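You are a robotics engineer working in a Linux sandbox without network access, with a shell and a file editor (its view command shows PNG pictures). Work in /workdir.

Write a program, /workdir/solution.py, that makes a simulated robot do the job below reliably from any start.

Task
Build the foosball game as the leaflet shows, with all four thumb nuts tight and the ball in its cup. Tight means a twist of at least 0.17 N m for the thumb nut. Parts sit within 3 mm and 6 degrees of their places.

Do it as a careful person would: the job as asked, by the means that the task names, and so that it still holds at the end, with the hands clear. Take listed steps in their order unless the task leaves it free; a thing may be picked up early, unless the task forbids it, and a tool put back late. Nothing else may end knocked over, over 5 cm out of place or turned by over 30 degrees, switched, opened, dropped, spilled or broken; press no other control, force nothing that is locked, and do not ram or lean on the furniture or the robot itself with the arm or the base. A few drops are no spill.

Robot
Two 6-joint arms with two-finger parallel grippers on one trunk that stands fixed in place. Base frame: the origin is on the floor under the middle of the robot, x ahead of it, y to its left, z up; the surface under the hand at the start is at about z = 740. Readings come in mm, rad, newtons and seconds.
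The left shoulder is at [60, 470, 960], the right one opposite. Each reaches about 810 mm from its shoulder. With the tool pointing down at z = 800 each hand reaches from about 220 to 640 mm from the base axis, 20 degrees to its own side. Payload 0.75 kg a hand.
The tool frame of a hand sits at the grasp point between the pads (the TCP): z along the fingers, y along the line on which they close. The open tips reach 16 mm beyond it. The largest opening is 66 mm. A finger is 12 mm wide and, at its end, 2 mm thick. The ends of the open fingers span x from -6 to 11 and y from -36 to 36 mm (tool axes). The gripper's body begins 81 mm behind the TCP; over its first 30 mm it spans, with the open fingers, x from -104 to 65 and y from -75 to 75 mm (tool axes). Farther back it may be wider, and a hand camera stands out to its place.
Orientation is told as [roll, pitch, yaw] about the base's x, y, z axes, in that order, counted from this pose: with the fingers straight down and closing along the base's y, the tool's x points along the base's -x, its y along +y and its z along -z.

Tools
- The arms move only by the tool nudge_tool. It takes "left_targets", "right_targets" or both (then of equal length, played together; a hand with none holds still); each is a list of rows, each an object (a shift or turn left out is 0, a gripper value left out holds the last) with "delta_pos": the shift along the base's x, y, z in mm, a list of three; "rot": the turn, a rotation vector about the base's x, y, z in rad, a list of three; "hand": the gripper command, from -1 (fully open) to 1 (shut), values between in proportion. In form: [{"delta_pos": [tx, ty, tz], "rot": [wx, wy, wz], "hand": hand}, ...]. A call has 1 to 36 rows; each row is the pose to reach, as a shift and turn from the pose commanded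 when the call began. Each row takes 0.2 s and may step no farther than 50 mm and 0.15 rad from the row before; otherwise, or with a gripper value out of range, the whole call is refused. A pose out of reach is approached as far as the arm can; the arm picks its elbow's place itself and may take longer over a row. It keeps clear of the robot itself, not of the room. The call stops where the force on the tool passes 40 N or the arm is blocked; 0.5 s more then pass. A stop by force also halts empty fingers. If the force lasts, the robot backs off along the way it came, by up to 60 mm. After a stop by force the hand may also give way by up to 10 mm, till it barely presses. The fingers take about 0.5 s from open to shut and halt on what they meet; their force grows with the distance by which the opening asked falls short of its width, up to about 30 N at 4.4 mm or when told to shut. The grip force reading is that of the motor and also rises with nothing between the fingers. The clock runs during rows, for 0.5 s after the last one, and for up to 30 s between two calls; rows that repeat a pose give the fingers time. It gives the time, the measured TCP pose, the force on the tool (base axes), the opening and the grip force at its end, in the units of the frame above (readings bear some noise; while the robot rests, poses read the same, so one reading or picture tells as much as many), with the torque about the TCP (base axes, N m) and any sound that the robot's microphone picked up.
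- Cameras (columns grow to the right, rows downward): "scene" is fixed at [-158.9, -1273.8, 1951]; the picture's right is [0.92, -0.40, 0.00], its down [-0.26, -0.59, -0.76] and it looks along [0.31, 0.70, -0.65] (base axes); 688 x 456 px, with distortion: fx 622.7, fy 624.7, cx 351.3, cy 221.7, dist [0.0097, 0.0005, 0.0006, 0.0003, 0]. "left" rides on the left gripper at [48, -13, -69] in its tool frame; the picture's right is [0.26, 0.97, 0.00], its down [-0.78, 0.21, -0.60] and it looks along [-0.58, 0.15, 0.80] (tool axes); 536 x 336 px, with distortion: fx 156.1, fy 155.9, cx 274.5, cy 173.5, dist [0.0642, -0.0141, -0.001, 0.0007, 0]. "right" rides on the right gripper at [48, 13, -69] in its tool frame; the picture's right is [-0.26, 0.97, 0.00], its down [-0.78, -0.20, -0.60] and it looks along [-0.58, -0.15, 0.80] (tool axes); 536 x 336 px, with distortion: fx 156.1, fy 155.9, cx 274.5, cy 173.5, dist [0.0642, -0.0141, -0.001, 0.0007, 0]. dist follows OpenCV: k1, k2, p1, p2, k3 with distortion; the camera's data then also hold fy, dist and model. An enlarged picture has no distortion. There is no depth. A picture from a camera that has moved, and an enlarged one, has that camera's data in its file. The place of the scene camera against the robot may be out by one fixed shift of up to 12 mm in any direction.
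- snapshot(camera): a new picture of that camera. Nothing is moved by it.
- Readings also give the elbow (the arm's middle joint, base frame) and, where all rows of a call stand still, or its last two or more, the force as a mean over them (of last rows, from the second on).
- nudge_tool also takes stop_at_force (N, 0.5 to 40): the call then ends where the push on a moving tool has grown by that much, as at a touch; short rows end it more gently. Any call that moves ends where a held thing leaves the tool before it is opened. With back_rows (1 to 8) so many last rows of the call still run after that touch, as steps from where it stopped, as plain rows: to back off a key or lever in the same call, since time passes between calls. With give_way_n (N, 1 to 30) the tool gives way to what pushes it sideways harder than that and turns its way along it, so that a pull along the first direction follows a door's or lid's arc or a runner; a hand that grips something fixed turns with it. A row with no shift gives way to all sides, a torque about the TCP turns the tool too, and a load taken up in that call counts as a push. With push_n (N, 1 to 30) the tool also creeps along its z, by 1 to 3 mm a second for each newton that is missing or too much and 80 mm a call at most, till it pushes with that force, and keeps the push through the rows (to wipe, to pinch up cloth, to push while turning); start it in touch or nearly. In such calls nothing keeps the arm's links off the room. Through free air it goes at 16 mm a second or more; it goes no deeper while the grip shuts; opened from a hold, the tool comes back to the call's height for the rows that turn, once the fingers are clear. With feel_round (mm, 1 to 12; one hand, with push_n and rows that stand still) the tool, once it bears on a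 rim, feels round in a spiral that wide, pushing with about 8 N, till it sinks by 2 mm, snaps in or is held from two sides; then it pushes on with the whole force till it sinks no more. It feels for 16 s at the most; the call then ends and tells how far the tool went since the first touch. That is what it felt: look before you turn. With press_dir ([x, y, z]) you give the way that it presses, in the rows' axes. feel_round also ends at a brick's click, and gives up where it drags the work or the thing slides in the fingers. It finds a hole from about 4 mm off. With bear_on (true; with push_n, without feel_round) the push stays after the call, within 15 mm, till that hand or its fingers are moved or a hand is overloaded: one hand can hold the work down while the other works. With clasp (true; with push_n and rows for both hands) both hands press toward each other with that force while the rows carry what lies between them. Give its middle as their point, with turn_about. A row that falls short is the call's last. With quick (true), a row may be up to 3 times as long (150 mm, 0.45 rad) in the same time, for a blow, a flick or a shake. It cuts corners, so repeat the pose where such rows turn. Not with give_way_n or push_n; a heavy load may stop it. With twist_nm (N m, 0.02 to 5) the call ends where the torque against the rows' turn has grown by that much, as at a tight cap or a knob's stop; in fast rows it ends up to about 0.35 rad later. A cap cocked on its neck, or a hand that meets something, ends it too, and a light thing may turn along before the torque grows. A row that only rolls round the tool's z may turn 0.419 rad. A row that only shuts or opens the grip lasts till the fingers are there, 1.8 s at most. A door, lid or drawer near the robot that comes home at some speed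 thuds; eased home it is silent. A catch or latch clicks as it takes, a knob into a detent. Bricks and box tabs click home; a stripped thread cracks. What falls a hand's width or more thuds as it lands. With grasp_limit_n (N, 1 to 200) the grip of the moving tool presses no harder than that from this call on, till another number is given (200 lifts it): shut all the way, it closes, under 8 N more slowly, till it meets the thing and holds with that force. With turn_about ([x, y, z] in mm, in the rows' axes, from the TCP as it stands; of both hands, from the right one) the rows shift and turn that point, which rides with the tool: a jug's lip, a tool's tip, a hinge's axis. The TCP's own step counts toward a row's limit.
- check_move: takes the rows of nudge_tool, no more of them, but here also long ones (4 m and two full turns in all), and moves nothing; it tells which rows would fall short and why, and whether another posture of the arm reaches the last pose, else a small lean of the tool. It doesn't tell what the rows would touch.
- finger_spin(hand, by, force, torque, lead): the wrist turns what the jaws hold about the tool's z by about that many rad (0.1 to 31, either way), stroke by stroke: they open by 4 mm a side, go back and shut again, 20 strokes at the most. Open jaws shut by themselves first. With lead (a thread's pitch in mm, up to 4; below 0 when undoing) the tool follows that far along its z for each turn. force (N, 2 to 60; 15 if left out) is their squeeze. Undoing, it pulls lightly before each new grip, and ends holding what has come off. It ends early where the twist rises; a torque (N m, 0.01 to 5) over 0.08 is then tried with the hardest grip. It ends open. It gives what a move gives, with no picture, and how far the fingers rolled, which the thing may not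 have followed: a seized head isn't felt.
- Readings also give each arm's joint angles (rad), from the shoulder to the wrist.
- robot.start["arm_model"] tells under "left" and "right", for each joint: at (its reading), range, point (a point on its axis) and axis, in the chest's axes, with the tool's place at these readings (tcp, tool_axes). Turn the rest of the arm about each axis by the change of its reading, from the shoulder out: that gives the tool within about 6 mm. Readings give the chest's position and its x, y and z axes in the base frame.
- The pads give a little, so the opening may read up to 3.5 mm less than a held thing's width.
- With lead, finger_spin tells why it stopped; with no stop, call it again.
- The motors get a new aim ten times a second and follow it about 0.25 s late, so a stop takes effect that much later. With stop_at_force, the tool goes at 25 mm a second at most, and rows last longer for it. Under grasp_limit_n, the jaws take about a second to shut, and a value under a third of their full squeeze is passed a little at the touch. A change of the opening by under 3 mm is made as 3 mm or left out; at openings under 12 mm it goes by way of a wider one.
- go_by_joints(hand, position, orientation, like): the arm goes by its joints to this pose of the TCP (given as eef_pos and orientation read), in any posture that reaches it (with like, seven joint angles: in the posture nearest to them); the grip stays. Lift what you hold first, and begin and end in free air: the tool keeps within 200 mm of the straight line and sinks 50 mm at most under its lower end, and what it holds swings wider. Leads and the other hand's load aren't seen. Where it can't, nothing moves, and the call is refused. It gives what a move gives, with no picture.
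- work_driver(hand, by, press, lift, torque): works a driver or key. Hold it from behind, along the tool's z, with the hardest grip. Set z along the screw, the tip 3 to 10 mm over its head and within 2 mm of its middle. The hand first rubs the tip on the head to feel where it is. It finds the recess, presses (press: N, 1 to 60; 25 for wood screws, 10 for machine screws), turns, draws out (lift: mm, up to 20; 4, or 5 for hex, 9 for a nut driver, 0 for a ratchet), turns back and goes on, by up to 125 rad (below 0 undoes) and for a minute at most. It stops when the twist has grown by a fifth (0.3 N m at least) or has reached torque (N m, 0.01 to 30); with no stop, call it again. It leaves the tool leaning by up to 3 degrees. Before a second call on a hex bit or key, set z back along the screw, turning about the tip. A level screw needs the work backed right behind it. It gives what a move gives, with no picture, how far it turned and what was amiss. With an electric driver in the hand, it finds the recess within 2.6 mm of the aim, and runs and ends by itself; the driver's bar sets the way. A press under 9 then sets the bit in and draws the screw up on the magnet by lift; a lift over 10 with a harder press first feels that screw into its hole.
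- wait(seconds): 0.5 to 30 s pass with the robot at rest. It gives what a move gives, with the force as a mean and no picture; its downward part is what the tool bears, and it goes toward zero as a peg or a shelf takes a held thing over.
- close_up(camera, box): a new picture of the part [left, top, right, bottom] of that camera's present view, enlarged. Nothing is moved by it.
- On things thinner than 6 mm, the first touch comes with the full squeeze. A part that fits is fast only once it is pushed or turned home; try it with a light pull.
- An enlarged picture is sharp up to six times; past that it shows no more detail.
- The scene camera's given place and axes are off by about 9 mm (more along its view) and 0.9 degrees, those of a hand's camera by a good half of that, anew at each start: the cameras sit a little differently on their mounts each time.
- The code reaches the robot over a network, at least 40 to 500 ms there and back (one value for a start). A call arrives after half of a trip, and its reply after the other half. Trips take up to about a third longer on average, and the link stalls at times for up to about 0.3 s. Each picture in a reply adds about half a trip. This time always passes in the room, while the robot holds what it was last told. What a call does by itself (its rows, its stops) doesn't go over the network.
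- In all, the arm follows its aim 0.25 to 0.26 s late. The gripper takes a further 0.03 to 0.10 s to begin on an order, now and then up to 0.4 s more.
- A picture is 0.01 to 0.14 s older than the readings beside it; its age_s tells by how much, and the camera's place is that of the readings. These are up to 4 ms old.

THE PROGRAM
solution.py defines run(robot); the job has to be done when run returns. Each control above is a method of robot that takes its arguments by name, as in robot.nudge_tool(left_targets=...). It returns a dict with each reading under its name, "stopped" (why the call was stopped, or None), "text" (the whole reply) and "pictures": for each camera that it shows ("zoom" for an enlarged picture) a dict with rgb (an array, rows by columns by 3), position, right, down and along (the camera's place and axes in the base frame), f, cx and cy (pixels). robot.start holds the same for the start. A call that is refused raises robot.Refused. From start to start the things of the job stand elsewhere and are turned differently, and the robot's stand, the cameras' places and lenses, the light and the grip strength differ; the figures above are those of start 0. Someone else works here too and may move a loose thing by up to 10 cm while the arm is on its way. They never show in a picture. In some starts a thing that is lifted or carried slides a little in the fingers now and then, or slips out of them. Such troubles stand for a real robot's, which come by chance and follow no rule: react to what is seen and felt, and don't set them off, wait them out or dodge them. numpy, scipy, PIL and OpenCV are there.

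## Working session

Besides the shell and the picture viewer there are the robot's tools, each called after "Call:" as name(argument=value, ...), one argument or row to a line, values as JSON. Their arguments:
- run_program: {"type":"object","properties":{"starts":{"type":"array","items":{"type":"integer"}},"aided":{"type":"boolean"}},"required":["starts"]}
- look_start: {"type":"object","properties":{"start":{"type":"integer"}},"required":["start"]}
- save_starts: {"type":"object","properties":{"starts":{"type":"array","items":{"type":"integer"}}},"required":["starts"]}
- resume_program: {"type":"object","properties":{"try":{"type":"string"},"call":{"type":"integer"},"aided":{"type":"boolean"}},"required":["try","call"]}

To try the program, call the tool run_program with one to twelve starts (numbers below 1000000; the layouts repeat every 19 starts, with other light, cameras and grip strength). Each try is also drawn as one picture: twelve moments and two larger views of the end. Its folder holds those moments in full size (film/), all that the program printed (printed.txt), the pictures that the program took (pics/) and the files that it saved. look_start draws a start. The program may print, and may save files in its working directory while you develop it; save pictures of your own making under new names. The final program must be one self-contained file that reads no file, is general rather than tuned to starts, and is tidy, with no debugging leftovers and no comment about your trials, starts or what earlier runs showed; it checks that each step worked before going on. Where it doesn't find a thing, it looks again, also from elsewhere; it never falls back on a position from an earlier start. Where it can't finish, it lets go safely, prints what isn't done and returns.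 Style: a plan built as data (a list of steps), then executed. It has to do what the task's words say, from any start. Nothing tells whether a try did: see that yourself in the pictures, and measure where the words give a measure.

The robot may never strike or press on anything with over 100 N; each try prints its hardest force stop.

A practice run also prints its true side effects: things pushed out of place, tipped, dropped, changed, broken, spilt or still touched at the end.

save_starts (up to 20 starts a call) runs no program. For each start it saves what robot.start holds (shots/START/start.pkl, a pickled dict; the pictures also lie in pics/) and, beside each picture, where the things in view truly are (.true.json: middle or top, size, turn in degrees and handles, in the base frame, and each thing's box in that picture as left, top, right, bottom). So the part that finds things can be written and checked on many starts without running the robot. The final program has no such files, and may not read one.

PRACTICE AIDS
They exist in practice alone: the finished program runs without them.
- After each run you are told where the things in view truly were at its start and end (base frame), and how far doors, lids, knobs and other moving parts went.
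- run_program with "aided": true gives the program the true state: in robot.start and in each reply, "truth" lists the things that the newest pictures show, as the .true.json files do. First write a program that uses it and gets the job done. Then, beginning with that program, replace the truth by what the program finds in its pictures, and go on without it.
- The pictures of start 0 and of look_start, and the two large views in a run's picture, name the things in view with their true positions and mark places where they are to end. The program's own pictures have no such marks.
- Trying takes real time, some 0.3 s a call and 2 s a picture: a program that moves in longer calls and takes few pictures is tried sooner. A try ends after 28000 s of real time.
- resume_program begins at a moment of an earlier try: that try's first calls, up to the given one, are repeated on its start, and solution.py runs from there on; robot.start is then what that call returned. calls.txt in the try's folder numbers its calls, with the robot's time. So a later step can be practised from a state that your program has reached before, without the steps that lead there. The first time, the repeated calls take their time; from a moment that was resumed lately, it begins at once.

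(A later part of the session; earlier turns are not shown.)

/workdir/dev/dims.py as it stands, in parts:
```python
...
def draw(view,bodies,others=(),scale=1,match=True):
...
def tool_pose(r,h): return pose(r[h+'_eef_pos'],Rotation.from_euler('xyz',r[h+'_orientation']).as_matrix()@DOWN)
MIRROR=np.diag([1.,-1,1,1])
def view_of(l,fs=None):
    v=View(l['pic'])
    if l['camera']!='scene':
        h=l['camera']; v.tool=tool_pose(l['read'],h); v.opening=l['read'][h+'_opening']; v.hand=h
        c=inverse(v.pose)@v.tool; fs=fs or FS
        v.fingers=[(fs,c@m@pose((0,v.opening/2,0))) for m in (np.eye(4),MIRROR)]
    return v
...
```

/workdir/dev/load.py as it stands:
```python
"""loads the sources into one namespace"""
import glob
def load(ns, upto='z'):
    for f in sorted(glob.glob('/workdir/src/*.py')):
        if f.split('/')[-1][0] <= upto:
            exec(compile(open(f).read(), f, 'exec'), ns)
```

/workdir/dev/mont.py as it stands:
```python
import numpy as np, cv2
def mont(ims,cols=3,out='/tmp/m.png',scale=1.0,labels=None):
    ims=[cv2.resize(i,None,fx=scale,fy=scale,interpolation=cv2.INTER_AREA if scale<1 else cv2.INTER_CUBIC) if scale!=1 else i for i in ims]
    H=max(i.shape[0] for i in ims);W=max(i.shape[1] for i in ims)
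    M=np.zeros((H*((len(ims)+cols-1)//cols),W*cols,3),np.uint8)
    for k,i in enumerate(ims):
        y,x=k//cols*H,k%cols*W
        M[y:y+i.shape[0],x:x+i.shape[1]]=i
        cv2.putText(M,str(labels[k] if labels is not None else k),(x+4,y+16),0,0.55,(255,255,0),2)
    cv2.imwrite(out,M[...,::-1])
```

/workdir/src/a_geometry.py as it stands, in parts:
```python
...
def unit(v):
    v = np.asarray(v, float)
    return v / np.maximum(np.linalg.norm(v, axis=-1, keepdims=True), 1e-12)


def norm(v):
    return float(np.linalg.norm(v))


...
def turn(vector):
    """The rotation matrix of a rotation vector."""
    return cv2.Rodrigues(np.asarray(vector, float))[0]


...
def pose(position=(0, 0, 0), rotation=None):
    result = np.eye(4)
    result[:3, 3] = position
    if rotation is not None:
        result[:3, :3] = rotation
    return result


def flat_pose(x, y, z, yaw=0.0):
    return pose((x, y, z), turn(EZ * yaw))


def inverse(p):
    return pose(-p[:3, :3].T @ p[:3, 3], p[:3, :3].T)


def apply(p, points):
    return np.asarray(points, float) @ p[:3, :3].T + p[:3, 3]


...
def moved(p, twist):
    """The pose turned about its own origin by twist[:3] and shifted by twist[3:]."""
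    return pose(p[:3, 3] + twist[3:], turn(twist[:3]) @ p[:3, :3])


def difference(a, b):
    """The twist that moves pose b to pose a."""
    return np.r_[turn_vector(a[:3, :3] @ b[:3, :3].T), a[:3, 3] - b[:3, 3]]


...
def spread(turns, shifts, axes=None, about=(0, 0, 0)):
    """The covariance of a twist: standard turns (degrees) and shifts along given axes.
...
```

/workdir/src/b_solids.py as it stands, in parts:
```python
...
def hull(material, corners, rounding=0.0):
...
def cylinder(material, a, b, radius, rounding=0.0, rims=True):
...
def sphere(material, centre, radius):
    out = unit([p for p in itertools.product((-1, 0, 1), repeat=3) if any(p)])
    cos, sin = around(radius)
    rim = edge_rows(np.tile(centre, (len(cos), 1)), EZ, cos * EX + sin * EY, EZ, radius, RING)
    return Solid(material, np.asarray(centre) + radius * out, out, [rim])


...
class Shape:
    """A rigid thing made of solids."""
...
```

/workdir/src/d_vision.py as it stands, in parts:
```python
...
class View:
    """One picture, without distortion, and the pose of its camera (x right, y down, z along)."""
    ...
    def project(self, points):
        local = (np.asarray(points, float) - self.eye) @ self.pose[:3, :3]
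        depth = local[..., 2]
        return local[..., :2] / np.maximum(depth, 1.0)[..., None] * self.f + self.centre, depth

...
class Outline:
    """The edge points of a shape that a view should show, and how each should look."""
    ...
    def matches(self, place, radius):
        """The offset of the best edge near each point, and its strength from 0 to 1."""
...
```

View /tmp/m.png

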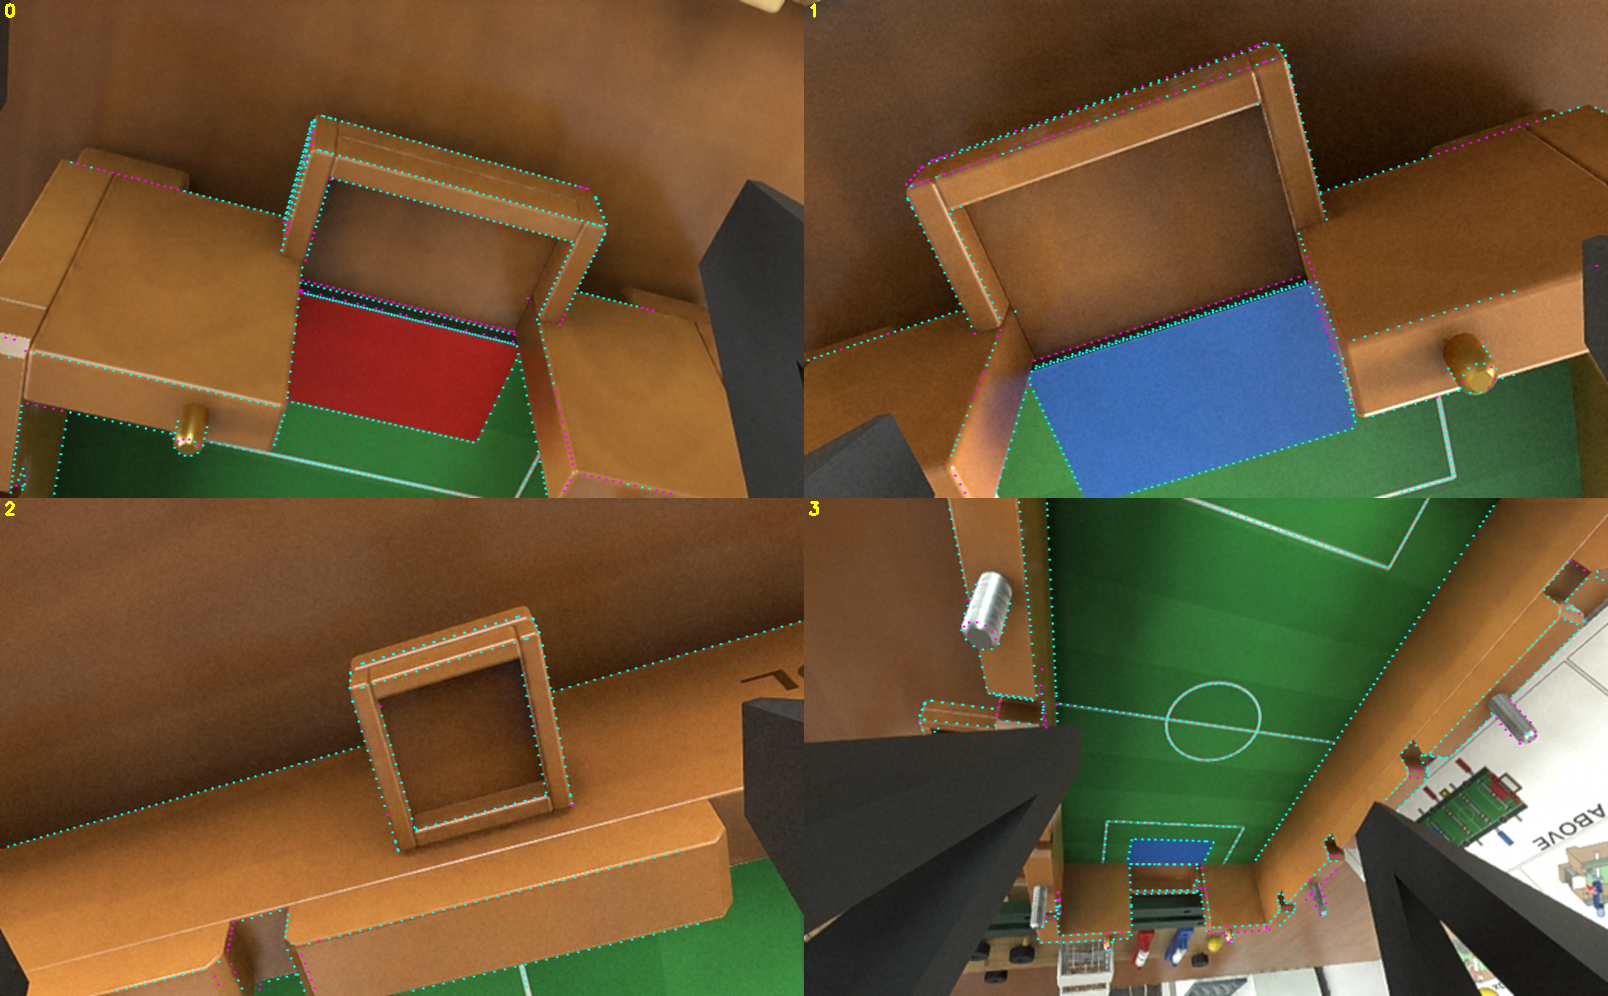

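```bash
cd /workdir; cat > src/e_kinematics.py <<'EOF'

# ---------------------------------------------------------------- arm geometry

class Linkage:
    """The six joints of an arm: base, shoulder, elbow, forearm roll, wrist pitch, wrist roll."""

    def __init__(self, model, chest):
        points = np.array(model["point"], float)
        self.shoulder = points[1] + np.round(chest)
        self.upper, self.fore = norm(points[3] - points[1]), norm(points[5] - points[3])
        self.hand = norm(model["tcp"] - points[5])
        self.roll_limit = model["range"][6][1] - 0.08

    def wrist(self, tool):
        return tool[..., :3, 3] - self.hand * tool[..., :3, 2]

    def angles(self, tool):
        """Joint angles for one tool pose or an array of them, elbow up."""
        x, y, z = np.moveaxis(self.wrist(tool) - self.shoulder, -1, 0)
        base, rise = np.arctan2(y, x), np.arctan2(z, np.hypot(x, y))
        span = np.minimum(np.sqrt(x * x + y * y + z * z), self.upper + self.fore - 1e-3)
        excess = self.upper ** 2 - self.fore ** 2
        upper = rise + np.arccos(np.clip((span ** 2 + excess) / (2 * self.upper * span), -1, 1))
        fore = rise - np.arccos(np.clip((span ** 2 - excess) / (2 * self.fore * span), -1, 1))
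        side = np.stack([-np.sin(base), np.cos(base), 0 * base], -1)
        ahead = np.stack([np.cos(fore) * np.cos(base), np.cos(fore) * np.sin(base), np.sin(fore)], -1)
        fingers = tool[..., :3, 2]
        hinge = unit(np.cross(ahead, fingers))
        twist = np.arctan2((np.cross(side, hinge) * ahead).sum(-1), (side * hinge).sum(-1))
        pitch = np.arccos(np.clip((ahead * fingers).sum(-1), -1, 1))
        roll = np.arctan2((hinge * tool[..., :3, 0]).sum(-1), (hinge * tool[..., :3, 1]).sum(-1))
        return np.stack([base, -upper, upper - fore, twist, pitch, roll], -1)

    def chain(self, angles):
        """The tool pose, and each joint's axis and a point on it."""
        rotation, point, axes, points = np.eye(3), self.shoulder.copy(), [], []
        for angle, axis, length in zip(angles, (EZ, EY, EY, EX, EY, EX), (0, self.upper, self.fore, 0, self.hand, 0)):
            axes.append(rotation @ axis)
            points.append(point)
            rotation = rotation @ turn(axis * angle)
            point = point + length * rotation[:, 0]
        return pose(point, rotation @ turn(EY * math.pi / 2)), np.array(axes), np.array(points)

    def tool(self, angles):
        return self.chain(angles)[0]

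    def jacobian(self, angles):
        tool, axes, points = self.chain(angles)
        return np.vstack([axes.T, np.cross(axes, tool[:3, 3] - points).T])

    def sag(self, angles):
        """Gravity's torque on each joint, in units of its largest on the shoulder."""
        tool, axes, points = self.chain(angles)
        masses = ((0.8, 1, (points[1] + points[2]) / 2), (0.7, 2, (points[2] + points[4]) / 2),
                  (0.8, 5, tool[:3, 3] - 110 * tool[:3, 2] - 10 * tool[:3, 0]))
        torque = np.zeros(6)
        for mass, last, centre in masses:
            torque[:last + 1] -= mass * np.cross(centre - points, axes)[:last + 1, 2] * -1
        return torque / 1000

EOF
cat > /tmp/a.py <<'EOF'
import sys,time; sys.path.insert(0,'/workdir/dev')
from dims import *
import dims
exec(open('src/e_kinematics.py').read())
np.set_printoptions(precision=2,suppress=True,linewidth=200)
L=pickle.load(open('runs/005_start7/log.pkl','rb'))
S=pickle.load(open('shots/7/start.pkl','rb'))
par,poses=pickle.load(open('/tmp/cabpar.pkl','rb'))
ids=[i for i,p,s in pickle.load(open('/tmp/cabposes.pkl','rb')) if 'dist' not in L[i]['pic']]
P=flat_pose(433.4,-17,741,-90*DEG)
for h in('left','right'):
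    K=Linkage(S['arm_model'][h],S['chest position'])
    t=tool_pose(S,h); q=K.angles(t); print(q,S[h+'_joint angles'],np.abs(K.tool(q)-t).max(),K.sag(q))
    D=[]
    for i,p in zip(ids,poses):
        if L[i]['camera']!=h: continue
        v=view_of(L[i]); D.append((K.angles(v.tool),inverse(v.tool)@v.pose,P@inverse(p)@v.pose))
    print(D[0][1].round(3)); print(np.std([d[1] for d in D],0).max(1))
    X=np.mean([d[1] for d in D],0); X[:3,:3]=Rotation.from_matrix(X[:3,:3]).as_matrix()
    for name,use in (('base+mount',[1,0,0,1]),('offs+mount',[0,1,0,1]),('offs+sag+mount',[0,1,1,1]),('all',[1,1,1,1])):
        def res(x):
            b,o,k,m=x.reshape(4,6)*np.array(use)[:,None]
            r=[]
            for q,Xi,T in D:
                t=K.tool(q+o*DEG+k*DEG*K.sag(q)); t=moved(t,b*[DEG,DEG,DEG,1,1,1])
                c=t@moved(X,m*[DEG,DEG,DEG,1,1,1]); e=difference(T,c); r.append(e*[1/DEG*3]*1 if 0 else e*[3/DEG,3/DEG,3/DEG,1,1,1])
            return np.r_[np.ravel(r),x*0.03]
        s=least_squares(res,np.zeros(24)); r=s.fun[:-24].reshape(-1,6)/[3,3,3,1,1,1]
        print(h,name,'rms',r.std(0)); print(s.x.reshape(4,6)[np.array(use)>0])
EOF
python3 /tmp/a.py
```

```text
[ 0.31 -1.3   1.61  0.    1.29  0.31] [-0.312, 0.07, 0.0, 1.803, -0.002, 1.295, -0.311] 1.1368683772161603e-13 [ 0.    0.49  0.33  0.    0.01 -0.  ]
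[[  0.26  -0.78  -0.58  46.91]
 [  0.97   0.2    0.15 -12.57]
 [ -0.    -0.6    0.8  -68.62]
 [  0.     0.     0.     1.  ]]
[0.61 0.6  0.16 0.  ]
left base+mount rms [0.15 0.23 0.19 0.45 0.48 0.71]
[[ 2.85 -1.35 -0.8   1.38  1.61 -1.02]
 [ 0.24 -0.06 -3.12 -4.02 -0.51  9.23]]
left offs+mount rms [0.11 0.12 0.12 1.02 0.29 0.49]
[[-0.83  1.01 -0.99  2.84  1.27 -2.06]
 [ 0.01  0.13 -1.81 -3.78  0.73  6.46]]
left offs+sag+mount rms [0.12 0.15 0.12 0.81 0.22 0.52]
[[-0.83  0.71  2.05  2.84  1.27 -2.05]
 [ 0.    0.43 -9.23 -7.95  4.38  0.24]
 [ 0.01  0.18 -1.81 -3.56  0.67  6.52]]
left all rms [0.09 0.07 0.07 0.1  0.18 0.41]
[[ 0.63 -0.71 -0.08  1.52 -3.53  4.98]
 [-0.39  0.27  0.91  1.95  0.55 -1.7 ]
 [-0.    0.18 -1.71  4.47  2.49 -1.25]
 [ 0.11  0.03 -1.61 -3.41  0.82 10.11]]
[ 0.37 -1.51  1.45  0.    1.64  0.36] [0.367, -0.131, 0.0, 1.646, 0.0, 1.639, 0.363] 2.2737367544323206e-13 [ 0.    0.39  0.35  0.    0.01 -0.  ]
[[ -0.26  -0.78  -0.58  47.98]
 [  0.97  -0.2   -0.15  12.27]
 [  0.    -0.6    0.8  -68.08]
 [  0.     0.     0.     1.  ]]
[0.41 0.45 0.14 0.  ]
right base+mount rms [0.14 0.19 0.09 0.85 0.55 0.8 ]
[[-0.73  0.83  0.54  1.77 -4.7  -0.23]
 [-0.63  0.1   2.75 -4.94 -1.8   4.49]]
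right offs+mount rms [0.15 0.18 0.09 0.95 0.61 0.67]
[[-0.54  0.29 -0.4   0.14  1.2   0.04]
 [-0.7   0.16  1.62 -4.6  -3.09  4.08]]
right offs+sag+mount rms [0.14 0.16 0.07 0.96 0.59 0.48]
[[ -0.54   1.44  -1.59   0.13   1.11   0.02]
 [ -0.    -1.53   3.7  -12.58  -2.51  -0.46]
 [ -0.7    0.22   1.64  -4.47  -3.1    3.5 ]]
right all rms [0.12 0.14 0.07 0.69 0.5  0.47]
[[ 0.06 -0.51  0.31  8.47 -4.7  12.99]
 [ 0.37  2.43  0.12  0.53 -0.08  0.97]
 [-0.   -2.17  1.64 -4.79 -3.46  1.67]
 [-0.7   0.23  1.76 -4.49 -2.11  6.98]]
```

```bash
cd /workdir; cat > /tmp/a.py <<'EOF'
import sys,time; sys.path.insert(0,'/workdir/dev')
from dims import *
import dims
np.set_printoptions(precision=2,suppress=True,linewidth=200)
L=pickle.load(open('runs/005_start7/log.pkl','rb'))
L1=pickle.load(open('runs/006_start1/log.pkl','rb'))
# hand-picked corner points in pictures 58,60,62 give a first guess
for i in (58,60,62): print(i,L[i]['read']['right_opening'],{k:L[i]['pic'][k] for k in('f','cx','cy')})
def pair(d,op,L=45):
    g=type('g',(),d)
    return Shape([hull('finger',[(x,s*(y+op/2),g.tz) for x in (-g.w0,g.w1) for y in (g.y0,g.y0+g.t0)]+[(x,s*(y+op/2),g.tz-L) for x in (-g.w0-g.a0*L,g.w1+g.a1*L) for y in (g.y0,g.y0+g.t0+g.at*L)]) for s in(-1,1)])
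d=dict(w0=6,w1=6,t0=2,tz=16,a0=.2,a1=.2,at=.4,y0=0)
vs=[view_of(L[i]) for i in (58,60,62)]
obs=[[((6,-1,0,16),(648-536,113)),((-6,-1,0,16),(667-536,148)),((6,1,0,16),(968-536,33)),((-6,1,0,16),(968-536,78))],
     [((6,-1,0,16),(182,426-336)),((-6,-1,0,16),(197,466-336)),((6,1,0,16),(345,384-336)),((-6,1,0,16),(350,432-336))]]
def res(x):
    r=[]
    for v,o in zip(vs,obs):
        for (a,s,_,z),u in o:
            p=np.array([a/6*x[3],s*v.opening/2,z])+x[:3]
            r+=list(v.project(apply(v.tool,p))[0]-u)
    return r
s=least_squares(res,[0,0,0,6]);print(s.x,s.fun)
ims=[]
for v in vs:
    v.fingers=[]
    T=v.tool@pose(s.x[:3]); ims.append(draw(v,[(pair(d,v.opening),T)],scale=1.3))
mont(ims,3)
EOF
python3 /tmp/a.py
```

```text
58 65.9 {'f': 424.3, 'cx': 264.2, 'cy': 159.7}
60 33.1 {'f': 431.6, 'cx': 261.4, 'cy': 156.1}
62 0.0 {'f': 432.1, 'cx': 260.5, 'cy': 155.4}
[ 7.02  2.37 -6.35  4.91] [ 0.03 -1.39  1.17  0.3   0.22  1.34  1.44  2.5  -1.84 -0.98 -0.24 -1.45 -1.28  1.48  0.68 -2.14]
```

View /tmp/m.png

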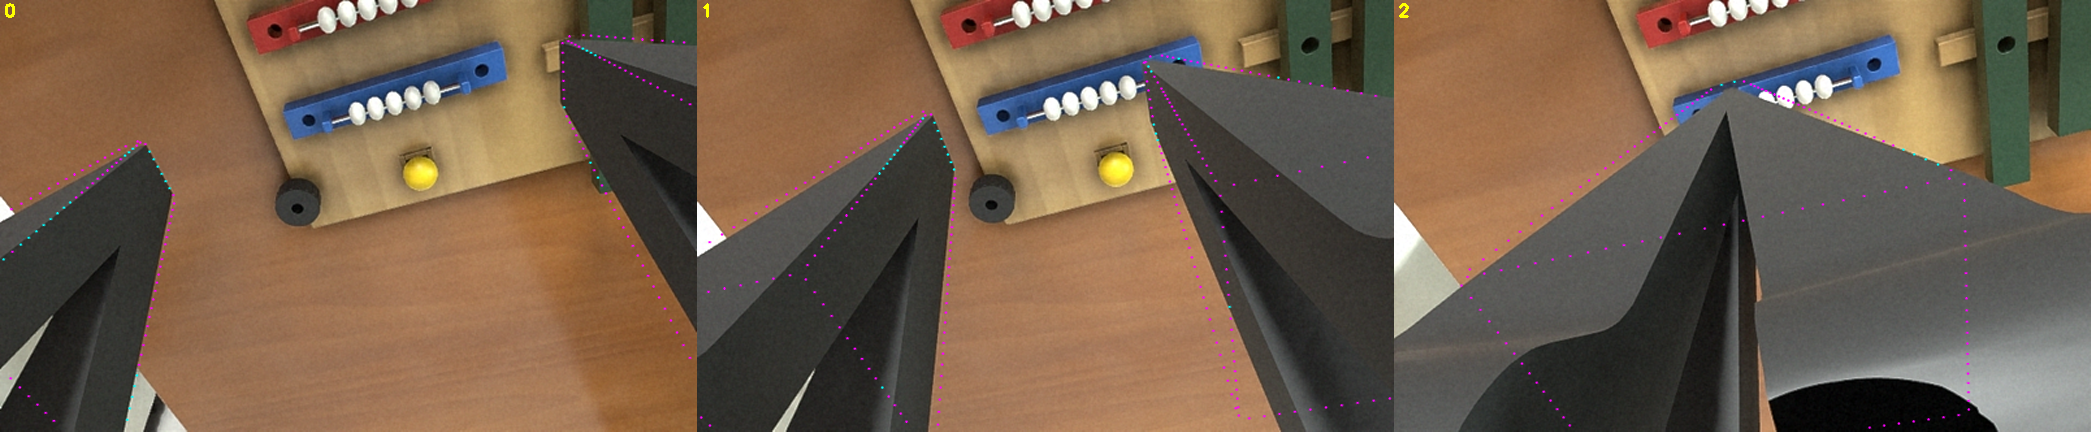

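```bash
cd /workdir; cat >> dev/dims.py <<'EOF'
def shared(make,par,views,free,rounds=((14,6),(10,4),(6,2),(4,1),(3,.7),(3,.5)),prior=None):
    """make(par,view)->(shape,pose,others); refines par[free] on all views"""
    from scipy.spatial import cKDTree
    for radius,scale in rounds:
        A=[];b=[];w=[]
        for v in views:
            s,p,oth=make(par,v); o=Outline(v,s,p,oth,900)
            if len(o)<5: continue
            off,st=o.matches(p,radius); px=v.project(apply(p,o.points))[0]; J=np.zeros((len(o),len(free)))
            for k,name in enumerate(free):
                q=dict(par); q[name]+=0.1; s2,p2,_=make(q,v); o2=Outline(v,s2,p2,oth,900); qx=v.project(apply(p2,o2.points))[0]
                d,i=cKDTree(np.c_[o2.points,np.abs(o2.normal)*6]).query(np.c_[o.points,np.abs(o.normal)*6])
                J[:,k]=np.where(d<0.35,((qx[i]-px)*o.normal).sum(1)/0.1,0)
            A.append(J);b.append(off);w.append(st*o.weight)
        A,b,w=np.vstack(A),np.hstack(b),np.hstack(w); x=np.zeros(len(free))
        for _ in range(6):
            ww=w/(1+((b-A@x)/scale)**2); H=A.T@(A*ww[:,None])+np.eye(len(free))*0.7; x=np.linalg.solve(H,A.T@(ww*b))
        for k,name in enumerate(free): par[name]+=x[k]
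    sd=np.sqrt(np.diag(np.linalg.inv(H)))
    print({k:'%.2f(%.2f)'%(par[k],s) for k,s in zip(free,sd)},'inl %.2f'%(np.sum(w*(np.abs(b-A@x)<1))/len(w)))
EOF
cat > /tmp/a.py <<'EOF'
import sys,time; sys.path.insert(0,'/workdir/dev')
from dims import *
import dims
np.set_printoptions(precision=2,suppress=True,linewidth=200)
L=pickle.load(open('runs/005_start7/log.pkl','rb'))
def pair(d,op,L=36):
    g=type('g',(),d)
    S=[]
    for s in(-1,1):
        h=hull('finger',[(x,s*(y+op/2),16) for x in (g.x0,g.x1) for y in (g.y0,g.y0+g.t0)]+[(x,s*(y+op/2),16-L) for x in (g.b0,g.b1) for y in (g.c0,g.c1)])
        h.edges=h.edges[h.edges[:,2]>16-L+2]; S.append(h)
    return Shape(S)
vs=[view_of(L[i]) for i in (58,60,62,28,32,40,49,50,11,15,19,23,8,9)]
for v in vs: v.fingers=[]
par=dict(x0=-2.5,x1=7.4,y0=0,t0=1,b0=-8,b1=15,c0=1,c1=17,rightx=4.6,righty=2.4,rightz=-6.35,rightr=0,leftx=3.8,lefty=-0.7,leftz=-6.5,leftr=0)
def make(d,v):
    h=v.hand; rot={'right':(0.7,-0.16),'left':(0,-0.13)}[h]
    c=inverse(v.tool)@v.pose
    T=v.tool@pose(c[:3,3],turn(np.r_[rot,d[h+'r']]*DEG))@pose(-c[:3,3])@pose([d[h+'x'],d[h+'y'],d[h+'z']])
    return pair(d,v.opening),T,()
shared(make,par,vs[:8],[k for k in par if 'left' not in k and k!='rightx'])
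shared(make,par,vs[8:],[k for k in par if 'left' in k],rounds=((25,10),(14,6),(10,4),(6,2),(4,1),(3,.7),(3,.5)))
mont([draw(v,[make(par,v)[:2]]) for v in (vs[0],vs[1],vs[2],vs[6],vs[8],vs[12])],3)
EOF
time python3 /tmp/a.py
```

```text
{'x0': '-1.55(0.16)', 'x1': '7.94(0.12)', 'y0': '-0.29(0.08)', 't0': '1.76(0.27)', 'b0': '-13.80(0.25)', 'b1': '15.53(0.10)', 'c0': '2.90(0.11)', 'c1': '15.78(0.21)', 'righty': '3.22(0.06)', 'rightz': '-6.30(0.23)', 'rightr': '-0.05(0.05)'} inl 0.36
{'leftx': '3.83(0.03)', 'lefty': '-1.21(0.08)', 'leftz': '-8.34(0.10)', 'leftr': '0.74(0.06)'} inl 0.30
real	0m2.548s
user	0m2.693s
sys	0m0.048s
```

View /tmp/m.png

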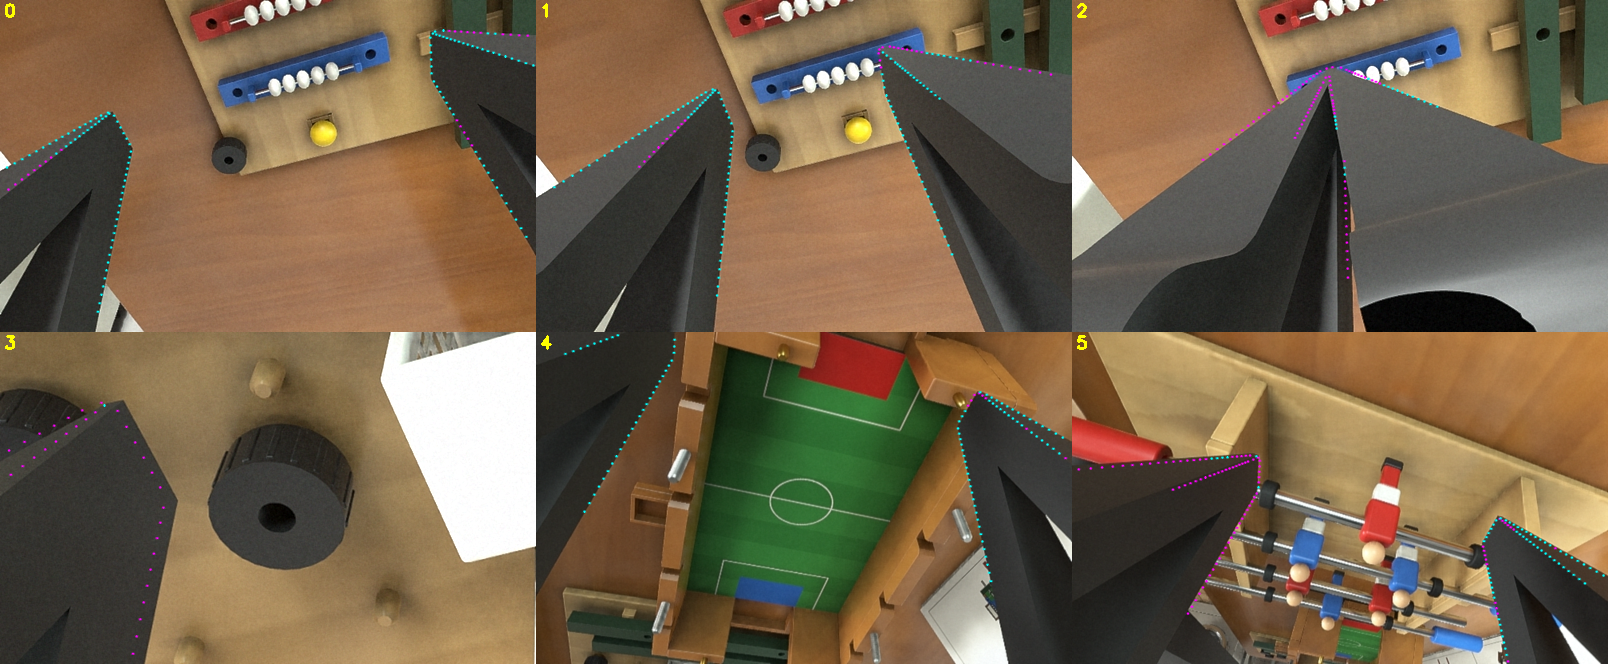

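```bash
cd /workdir; python3 - <<'EOF'
import re
s=open('dev/dims.py').read()
s=s.replace("v.tool=tool_pose(l['read'],h);","v.tool=v.pose@inverse(MOUNT[h]);")
s=s.replace("MIRROR=","_S=pickle.load(open('/workdir/shots/7/start.pkl','rb'))\nMOUNT={h:inverse(tool_pose(_S,h))@View(_S['pictures'][h]).pose for h in('left','right')}\nMIRROR=",1)
open('dev/dims.py','w').write(s)
EOF
python3 -c "
import sys; sys.path.insert(0,'dev')
from dims import *
np.set_printoptions(precision=3,suppress=True,linewidth=200)
for s in (0,3,7,12):
    S=pickle.load(open(f'shots/{s}/start.pkl','rb'))
    print([ (difference(inverse(tool_pose(S,h))@View(S['pictures'][h]).pose,MOUNT[h])/[DEG,DEG,DEG,1,1,1]) for h in('left','right')])
print(MOUNT)
"; python3 /tmp/a.py
```

```text
[array([-0.006, -0.106,  0.166,  0.507,  1.49 , -0.276]), array([-0.051,  0.015,  0.053,  0.093,  1.241, -0.572])]
[array([ 0.046,  0.085,  0.188,  0.089, -0.046, -0.097]), array([ 0.144,  0.128,  0.165, -0.032, -0.033, -0.482])]
[array([0., 0., 0., 0., 0., 0.]), array([0., 0., 0., 0., 0., 0.])]
[array([-0.006, -0.081,  0.209,  0.164,  0.045,  0.022]), array([-0.004,  0.113,  0.031, -0.182,  0.106, -0.112])]
{'left': array([[  0.258,  -0.775,  -0.577,  47.607],
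       [  0.966,   0.208,   0.154, -13.633],
       [  0.001,  -0.597,   0.802, -68.292],
       [  0.   ,   0.   ,   0.   ,   1.   ]]), 'right': array([[ -0.255,  -0.775,  -0.579,  47.827],
       [  0.967,  -0.204,  -0.153,  12.022],
       [  0.   ,  -0.598,   0.801, -68.127],
       [  0.   ,   0.   ,   0.   ,   1.   ]])}
{'x0': '-2.15(0.15)', 'x1': '7.61(0.10)', 'y0': '-0.02(0.08)', 't0': '1.69(0.19)', 'b0': '-13.70(0.25)', 'b1': '15.32(0.09)', 'c0': '2.83(0.12)', 'c1': '15.73(0.19)', 'righty': '3.03(0.05)', 'rightz': '-5.32(0.20)', 'rightr': '-0.02(0.04)'} inl 0.49
{'leftx': '4.69(0.03)', 'lefty': '-2.41(0.05)', 'leftz': '-7.99(0.07)', 'leftr': '0.57(0.04)'} inl 0.51
```

View /tmp/m.png

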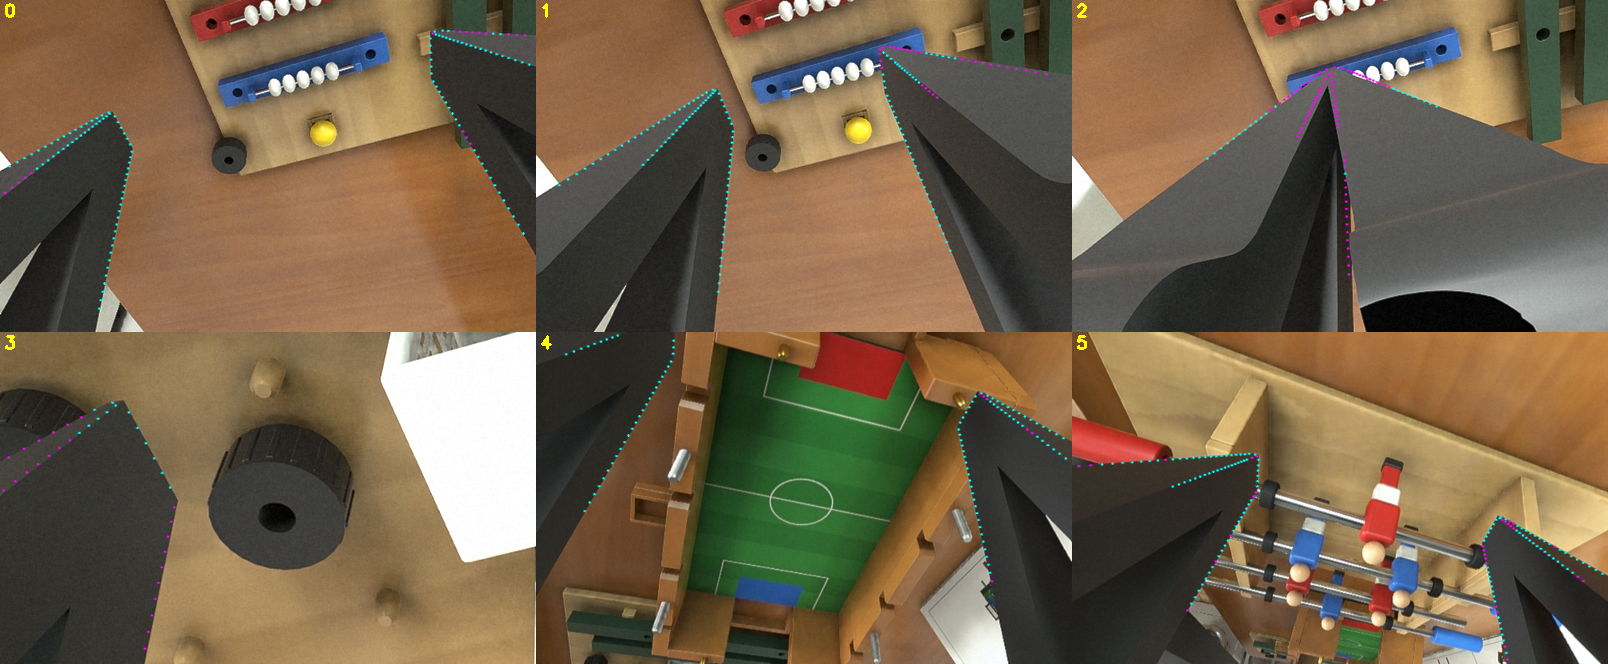

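```bash
cd /workdir; python3 -c "
import sys; sys.path.insert(0,'dev')
from dims import *
np.set_printoptions(precision=2,suppress=True,linewidth=200)
L=pickle.load(open('runs/005_start7/log.pkl','rb'))
for i in list(range(27,45,1))+list(range(57,63)):
    l=L[i]
    v=View(l['pic']); t=tool_pose(l['read'],'right')
    print(i,difference(v.pose@inverse(MOUNT['right']),t)/[DEG,DEG,DEG,1,1,1], t[:3,3]-l['cmd'][0],l['pic']['age_s'])
"
```

```text
27 [-0.18 -0.04 -0.01 -0.4  -0.57 -0.09] [-4.6 -3.6 -2.8] 0.031
28 [-0.17 -0.06 -0.01 -0.18 -0.35 -0.17] [-4.6 -3.6 -2.8] 0.018
29 [-0.12 -0.05  0.03 -0.43 -0.75  0.15] [-2.3 -2.8 -4.1] 0.032
30 [-0.12 -0.05  0.03 -0.43 -0.75  0.15] [-2.3 -2.8 -4.1] 0.019
31 [-0.06 -0.05  0.04  0.19 -0.13 -0.06] [  0.   -0.9 -11.9] 0.043
32 [-0.06 -0.05  0.04  0.19 -0.13 -0.06] [  0.   -0.9 -11.9] 0.04
33 [-0.09  0.04  0.02 -0.38 -0.34  0.14] [ -1.7  -1.5 -11.6] 0.036
34 [-0.09  0.03  0.02 -0.37 -0.33  0.14] [ -1.7  -1.5 -11.6] 0.044
35 [-0.14 -0.15 -0.   -0.26 -1.57 -0.23] [-2.4 -1.9 -3. ] 0.045
36 [-0.14 -0.15 -0.   -0.15 -1.47 -0.23] [-2.4 -1.9 -3. ] 0.019
37 [-0.05 -0.18 -0.05  0.42 -1.31 -0.16] [ -3.2  -1.  -13.9] 0.015
38 [-0.05 -0.18 -0.05  0.43 -1.41 -0.06] [ -3.2  -1.  -13.9] 0.045
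39 [-0.15 -0.03 -0.04 -0.58 -0.93 -0.33] [ -1.8  -2.3 -12.7] 0.033
40 [-0.15 -0.03 -0.04 -0.58 -0.93 -0.32] [ -1.8  -2.3 -12.7] 0.03
41 [ 0.09 -0.04 -0.07  0.83  0.14 -0.04] [-1.1  0.1 -3. ] 0.026
42 [ 0.09 -0.04 -0.07  0.82  0.13 -0.04] [-1.1  0.1 -3. ] 0.046
43 [ 0.02  0.02  0.02  0.02  0.33 -0.01] [-1.7 -4.3 -3.2] 0.042
44 [-0.13 -0.06 -0.04 -0.74 -0.88  0.22] [ -2.7  -1.4 -11.5] 0.044
57 [-0.06  0.01  0.05  0.04  0.18  0.18] [ 0.7 -0.4 -5.1] 0.022
58 [-0.07  0.01  0.05  0.04  0.17  0.18] [ 0.7 -0.4 -5.1] 0.022
59 [-0.06  0.02  0.04  0.3   0.18  0.02] [-0.8 -0.6 -4.4] 0.04
60 [-0.06  0.02  0.04  0.2   0.18  0.02] [-0.8 -0.6 -4.4] 0.037
61 [-0.05  0.01  0.05  0.31  0.29  0.03] [-1.  -0.7 -4.4] 0.031
62 [-0.05  0.01  0.05  0.31  0.29  0.03] [-1.  -0.7 -4.4] 0.019
```

```bash
cd /workdir; cat >> dev/dims.py <<'EOF'
exec(open('/workdir/src/e_kinematics.py').read())
def calibrate7(use_cam=True):
    L=pickle.load(open('/workdir/runs/005_start7/log.pkl','rb'))
    par,poses=pickle.load(open('/tmp/cabpar.pkl','rb'))
    ids=[i for i,p,s in pickle.load(open('/tmp/cabposes.pkl','rb')) if 'dist' not in L[i]['pic']]
    P=flat_pose(433.4,-17,740,-90*DEG); out={}
    for h in('left','right'):
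        K=Linkage(_S['arm_model'][h],_S['chest position'])
        rd=lambda l,h=h:view_of(l).tool if use_cam else tool_pose(l['read'],h)
        D=[(K.angles(rd(L[i])),P@inverse(p)@View(L[i]['pic']).pose) for i,p in zip(ids,poses) if L[i]['camera']==h]
        def cam(x,q,K=K,h=h):
            b,o,m=x.reshape(3,6)*[[DEG,DEG,DEG,1,1,1],[DEG]*6,[DEG,DEG,DEG,1,1,1]]
            return moved(K.tool(q+o),b)@moved(MOUNT[h],m)
        s=least_squares(lambda x:np.r_[np.ravel([difference(T,cam(x,q))*[3/DEG,3/DEG,3/DEG,1,1,1] for q,T in D]),x*np.repeat([0.5,0.1,0.1],6)],np.zeros(18))
        print(h,use_cam,(s.fun[:-18].reshape(-1,6)/[3,3,3,1,1,1]).std(0).round(2),s.x.round(1))
        out[h]=lambda l,s=s,cam=cam,K=K,rd=rd:cam(s.x,K.angles(rd(l)))
    return out
def finger(d=None,grow=0):
    g=grow
    return Shape([hull('finger',[(x,y,16+g) for x in (-2.2-g,7.6+g) for y in (-g,1.7+g)]+[(x,y,-44) for x in (-21.4-g,20.5+g) for y in (4.7-g,25+g)])])
FS=finger(grow=0.7)
FOFF={'right':[4.6,3.0,-5.3],'left':[4.7,-2.4,-8]}
def cal_view(l,cal):
    v=view_of(l); v.pose=cal[l['camera']](l); h=l['camera']
    c=inverse(MOUNT[h])@pose(FOFF[h]); fs=finger(grow=1.5)
    v.fingers=[(fs,c@m@pose((0,v.opening/2,0))) for m in (np.eye(4),MIRROR)]
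    return v
def goal(d):
    g=type('g',(),d); t=g.t
    S=[box('white',(-g.a,g.a),(-g.b,g.b),(g.h-t,g.h),g.r),box('white',(-g.a,g.a),(-g.b,g.b),(0,t),g.r),box('net',(g.a-2,g.a-0.5),(-g.b+t,g.b-t),(t,g.h-t))]
    for s in(-1,1):
        S.append(box('net',(-g.a+t,g.a-t),(s*(g.b-2),s*(g.b-.5)),(t,g.h-t)))
        for u in(-1,1): S.append(box('white',(u*(g.a-t),u*g.a),(s*(g.b-t),s*g.b),(1,g.h-1),g.r))
    return Shape(S)
def nut(d):
    g=type('g',(),d)
    return Shape([cylinder('black',(0,0,g.hh),(0,0,g.h),g.R,0.2),cylinder('brass',(0,0,0),(0,0,g.hh),g.hr,.2),cylinder('hole',(0,0,-.05),(0,0,g.h+.05),g.r)])
def bar(d,col):
    g=type('g',(),d)
    S=[box(col,(-g.w,g.w),(-g.l,g.l),(0,g.h),g.r),cylinder('steel',(0,-g.py,g.bz),(0,g.py,g.bz),g.wr)]
    for s in(-1,1):
        S+=[box(col,(-g.pw,g.pw),(s*(g.py-g.pt),s*(g.py+g.pt)),(g.h-1,g.ph),0.6),cylinder('hole',(0,s*g.hy,-.05),(0,s*g.hy,g.h+.05),g.hr)]
    S+=[sphere('white',(0,k*g.bs,g.bz),g.br) for k in range(-2,3)]
    return Shape(S)
def rail(d):
    g=type('g',(),d)
    return Shape([box('rail',(-g.l,g.l),(-g.w,g.w),(0,g.h),g.r)]+[cylinder('hole',(s*g.hx,0,-.05),(s*g.hx,0,g.h+.05),g.hr) for s in(-1,1)])
def rod(d,col,men):
    g=type('g',(),d); k='k' if men==1 else 'f'
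    S=[cylinder('steel',(0,g.h1,0),(0,g.end,0),g.r,0.3),cylinder(col,(0,g.h0,0),(0,g.h1,0),g.hr,1.5)]
    S+=[cylinder('black',(0,s*d[k+'b']-g.bw,0),(0,s*d[k+'b']+g.bw,0),g.br,1) for s in(-1,1)]
    for y in ([0] if men==1 else [-g.my,g.my]):
        S+=[box(col,(-g.tx,g.tx),(y-g.ty,y+g.ty),(g.t0,g.t1),2),box('white',(-g.sx,g.sx),(y-g.sy,y+g.sy),(g.s0,g.t0+1),1.5),box(col,(-g.lx,g.lx),(y-g.ly,y+g.ly),(g.l0,g.s0+1),1),
            box('black',(-g.fx+g.fo,g.fx+g.fo),(y-g.fy,y+g.fy),(g.f0,g.l0),1),sphere('skin',(0,y,g.hz),g.hd)]
    return Shape(S)
EOF
cat > /tmp/a.py <<'EOF'
import sys,time; sys.path.insert(0,'/workdir/dev')
from dims import *
np.set_printoptions(precision=2,suppress=True,linewidth=200)
calibrate7(False); cal=calibrate7(True)
L=pickle.load(open('runs/005_start7/log.pkl','rb'))
V={i:cal_view(L[i],cal) for i in list(range(4,10))+list(range(46,56))+[58,60]}
G=dict(a=16,b=27,h=50,t=3,r=0.8);N=dict(h=16,hh=5,R=12,hr=7.5,r=3);B=dict(w=8,l=54,h=10,r=1,py=33,bz=19.5,wr=1.2,pw=4,pt=1.5,ph=24,hy=43,hr=3.2,bs=9,br=5);R=dict(l=147,w=9,h=12,r=.8,hx=70,hr=3.5)
RD=dict(h0=-160,h1=-110,end=110,r=3.5,hr=8.5,kb=50,fb=58,bw=3,br=6,my=30,tx=5,ty=7.5,t0=-12,t1=6,sx=4.5,sy=6.5,s0=-21,lx=3.5,ly=4.5,l0=-39,fx=5,fo=0,fy=5,f0=-44,hz=12,hd=6)
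def poses(): return [('goal',goal(G),flat_pose(378,-340,748,-90*DEG)),('goal',goal(G),flat_pose(378,-406,748,-90*DEG)),('nut',nut(N),flat_pose(312,-362,748)),('nut',nut(N),flat_pose(272,-342,748)),('nut',nut(N),flat_pose(533,-438,748)),
 ('rb',bar(B,'red'),flat_pose(442,-373,748)),('bb',bar(B,'blue'),flat_pose(488,-373,748)),('rail',rail(R),flat_pose(400,-243,756)),('rail',rail(R),flat_pose(422,-275,756))]
def rods(): return [('rk',rod(RD,'red',1),flat_pose(370,399,800,-93*DEG)@pose((0,25,0))),('bf',rod(RD,'blue',2),flat_pose(413,343,800,87*DEG)@pose((0,25,0))),('rf',rod(RD,'red',2),flat_pose(364,294,800,-93*DEG)@pose((0,25,0))),('bk',rod(RD,'blue',1),flat_pose(407,238,800,87*DEG)@pose((0,25,0)))]
items={}; ims=[]
for i,v in V.items():
    B_=poses() if i>40 else rods(); out=[]
    for k,(n,s,p) in enumerate(B_):
        oth=[b[1:] for j,b in enumerate(B_) if j!=k]
        f=fit([v],s,p,spread((1,1,1) if i>40 else (1,1,1),(4,4,1.5))+spread((0,5*(i<40),0),0,p),oth)
        if f.count>25:
            items.setdefault(n,[]).append([v,f.pose,oth,f.share]); out.append((s,f.pose))
            if i in(4,6,46,55): print(i,n,'%.2f %d'%(f.share,f.count),difference(f.pose,p)/[DEG,DEG,DEG,1,1,1])
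    if i in(4,6,8,53,55,51): ims.append(draw(v,out,scale=1.25))
mont(ims,3)
pickle.dump((G,N,B,R,RD),open('/tmp/pars.pkl','wb'))
EOF
time python3 /tmp/a.py
```

```text
left False [0.1  0.07 0.08 0.33 0.23 0.42] [ 1.  -0.5 -0.1  0.1 -1.6  0.2 -0.4  0.4 -0.1  1.9  0.5 -1.4  0.   0.1 -1.8 -3.8  1.5  8. ]
right False [0.11 0.16 0.1  0.88 0.55 0.66] [ 0.2  0.1  0.6  1.7 -0.8 -0.3 -0.3  0.3 -0.3 -0.1  1.2  0.8 -0.6  0.3  1.8 -4.3 -2.2  4. ]
left True [0.09 0.06 0.06 0.28 0.16 0.36] [ 0.9 -0.4 -0.4  0.2 -1.3  0.1 -0.3  0.4 -0.1  1.9  0.7 -1.9  0.1  0.  -1.6 -4.   0.7  8.1]
right True [0.11 0.16 0.08 0.79 0.49 0.6 ] [ 0.2  0.3  0.5  1.5 -0.5 -0.4 -0.2  0.2 -0.3 -0.1  1.1  0.6 -0.6  0.2  2.  -4.4 -2.8  4.6]
4 rk 0.46 222 [ 8.99 -0.54  0.6  -2.7  -2.18 -1.  ]
4 bf 0.49 258 [ 0.19 -0.14  0.36 -2.11  0.18 -0.62]
4 rf 0.48 212 [-1.31 -0.68  0.59 -5.32  0.28 -0.09]
4 bk 0.52 169 [-8.56  0.69  0.81  2.64  2.81 -1.01]
6 rk 0.40 288 [-2.34 -0.89  0.2  -3.24 -1.32 -2.29]
6 bf 0.39 241 [ 1.5  -0.41  0.85 -1.81  4.55  1.87]
6 rf 0.38 238 [2.62 0.06 0.06 1.1  4.68 1.24]
6 bk 0.57 185 [-1.39  0.19 -0.22  2.48  5.83 -0.99]
46 goal 0.97 66 [-0.43  1.18  0.29 -1.11 -2.85  3.57]
46 goal 0.86 106 [ 0.38 -0.17  0.19  0.48 -1.8   2.61]
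46 nut 0.77 42 [-0.35 -0.04 -0.    0.45 -3.31 -0.11]
46 rb 0.74 153 [-0.16 -0.97  0.28  0.64 -2.56  0.84]
46 bb 0.76 142 [-0.25 -1.51  0.25  0.68 -2.24  0.83]
46 rail 0.55 108 [ 0.98  0.18  0.46 -1.45 -2.86  1.02]
46 rail 0.48 235 [ 2.19  0.1   0.6  -0.42 -2.    0.47]
55 goal 0.56 33 [-0.87  0.41  1.01 -2.7  -3.56  0.26]
55 goal 0.84 71 [-0.33  0.75  0.48  2.3  -2.75  3.04]
55 rb 0.58 290 [ 0.26  0.01  0.15  0.   -2.47  0.26]
55 bb 0.54 274 [-0.07  0.98  0.05 -0.18 -2.34  0.81]
55 rail 0.29 30 [ 0.17 -0.22  0.33  0.03 -3.05 -0.37]
real	0m3.803s
user	0m5.781s
sys	0m0.233s
```

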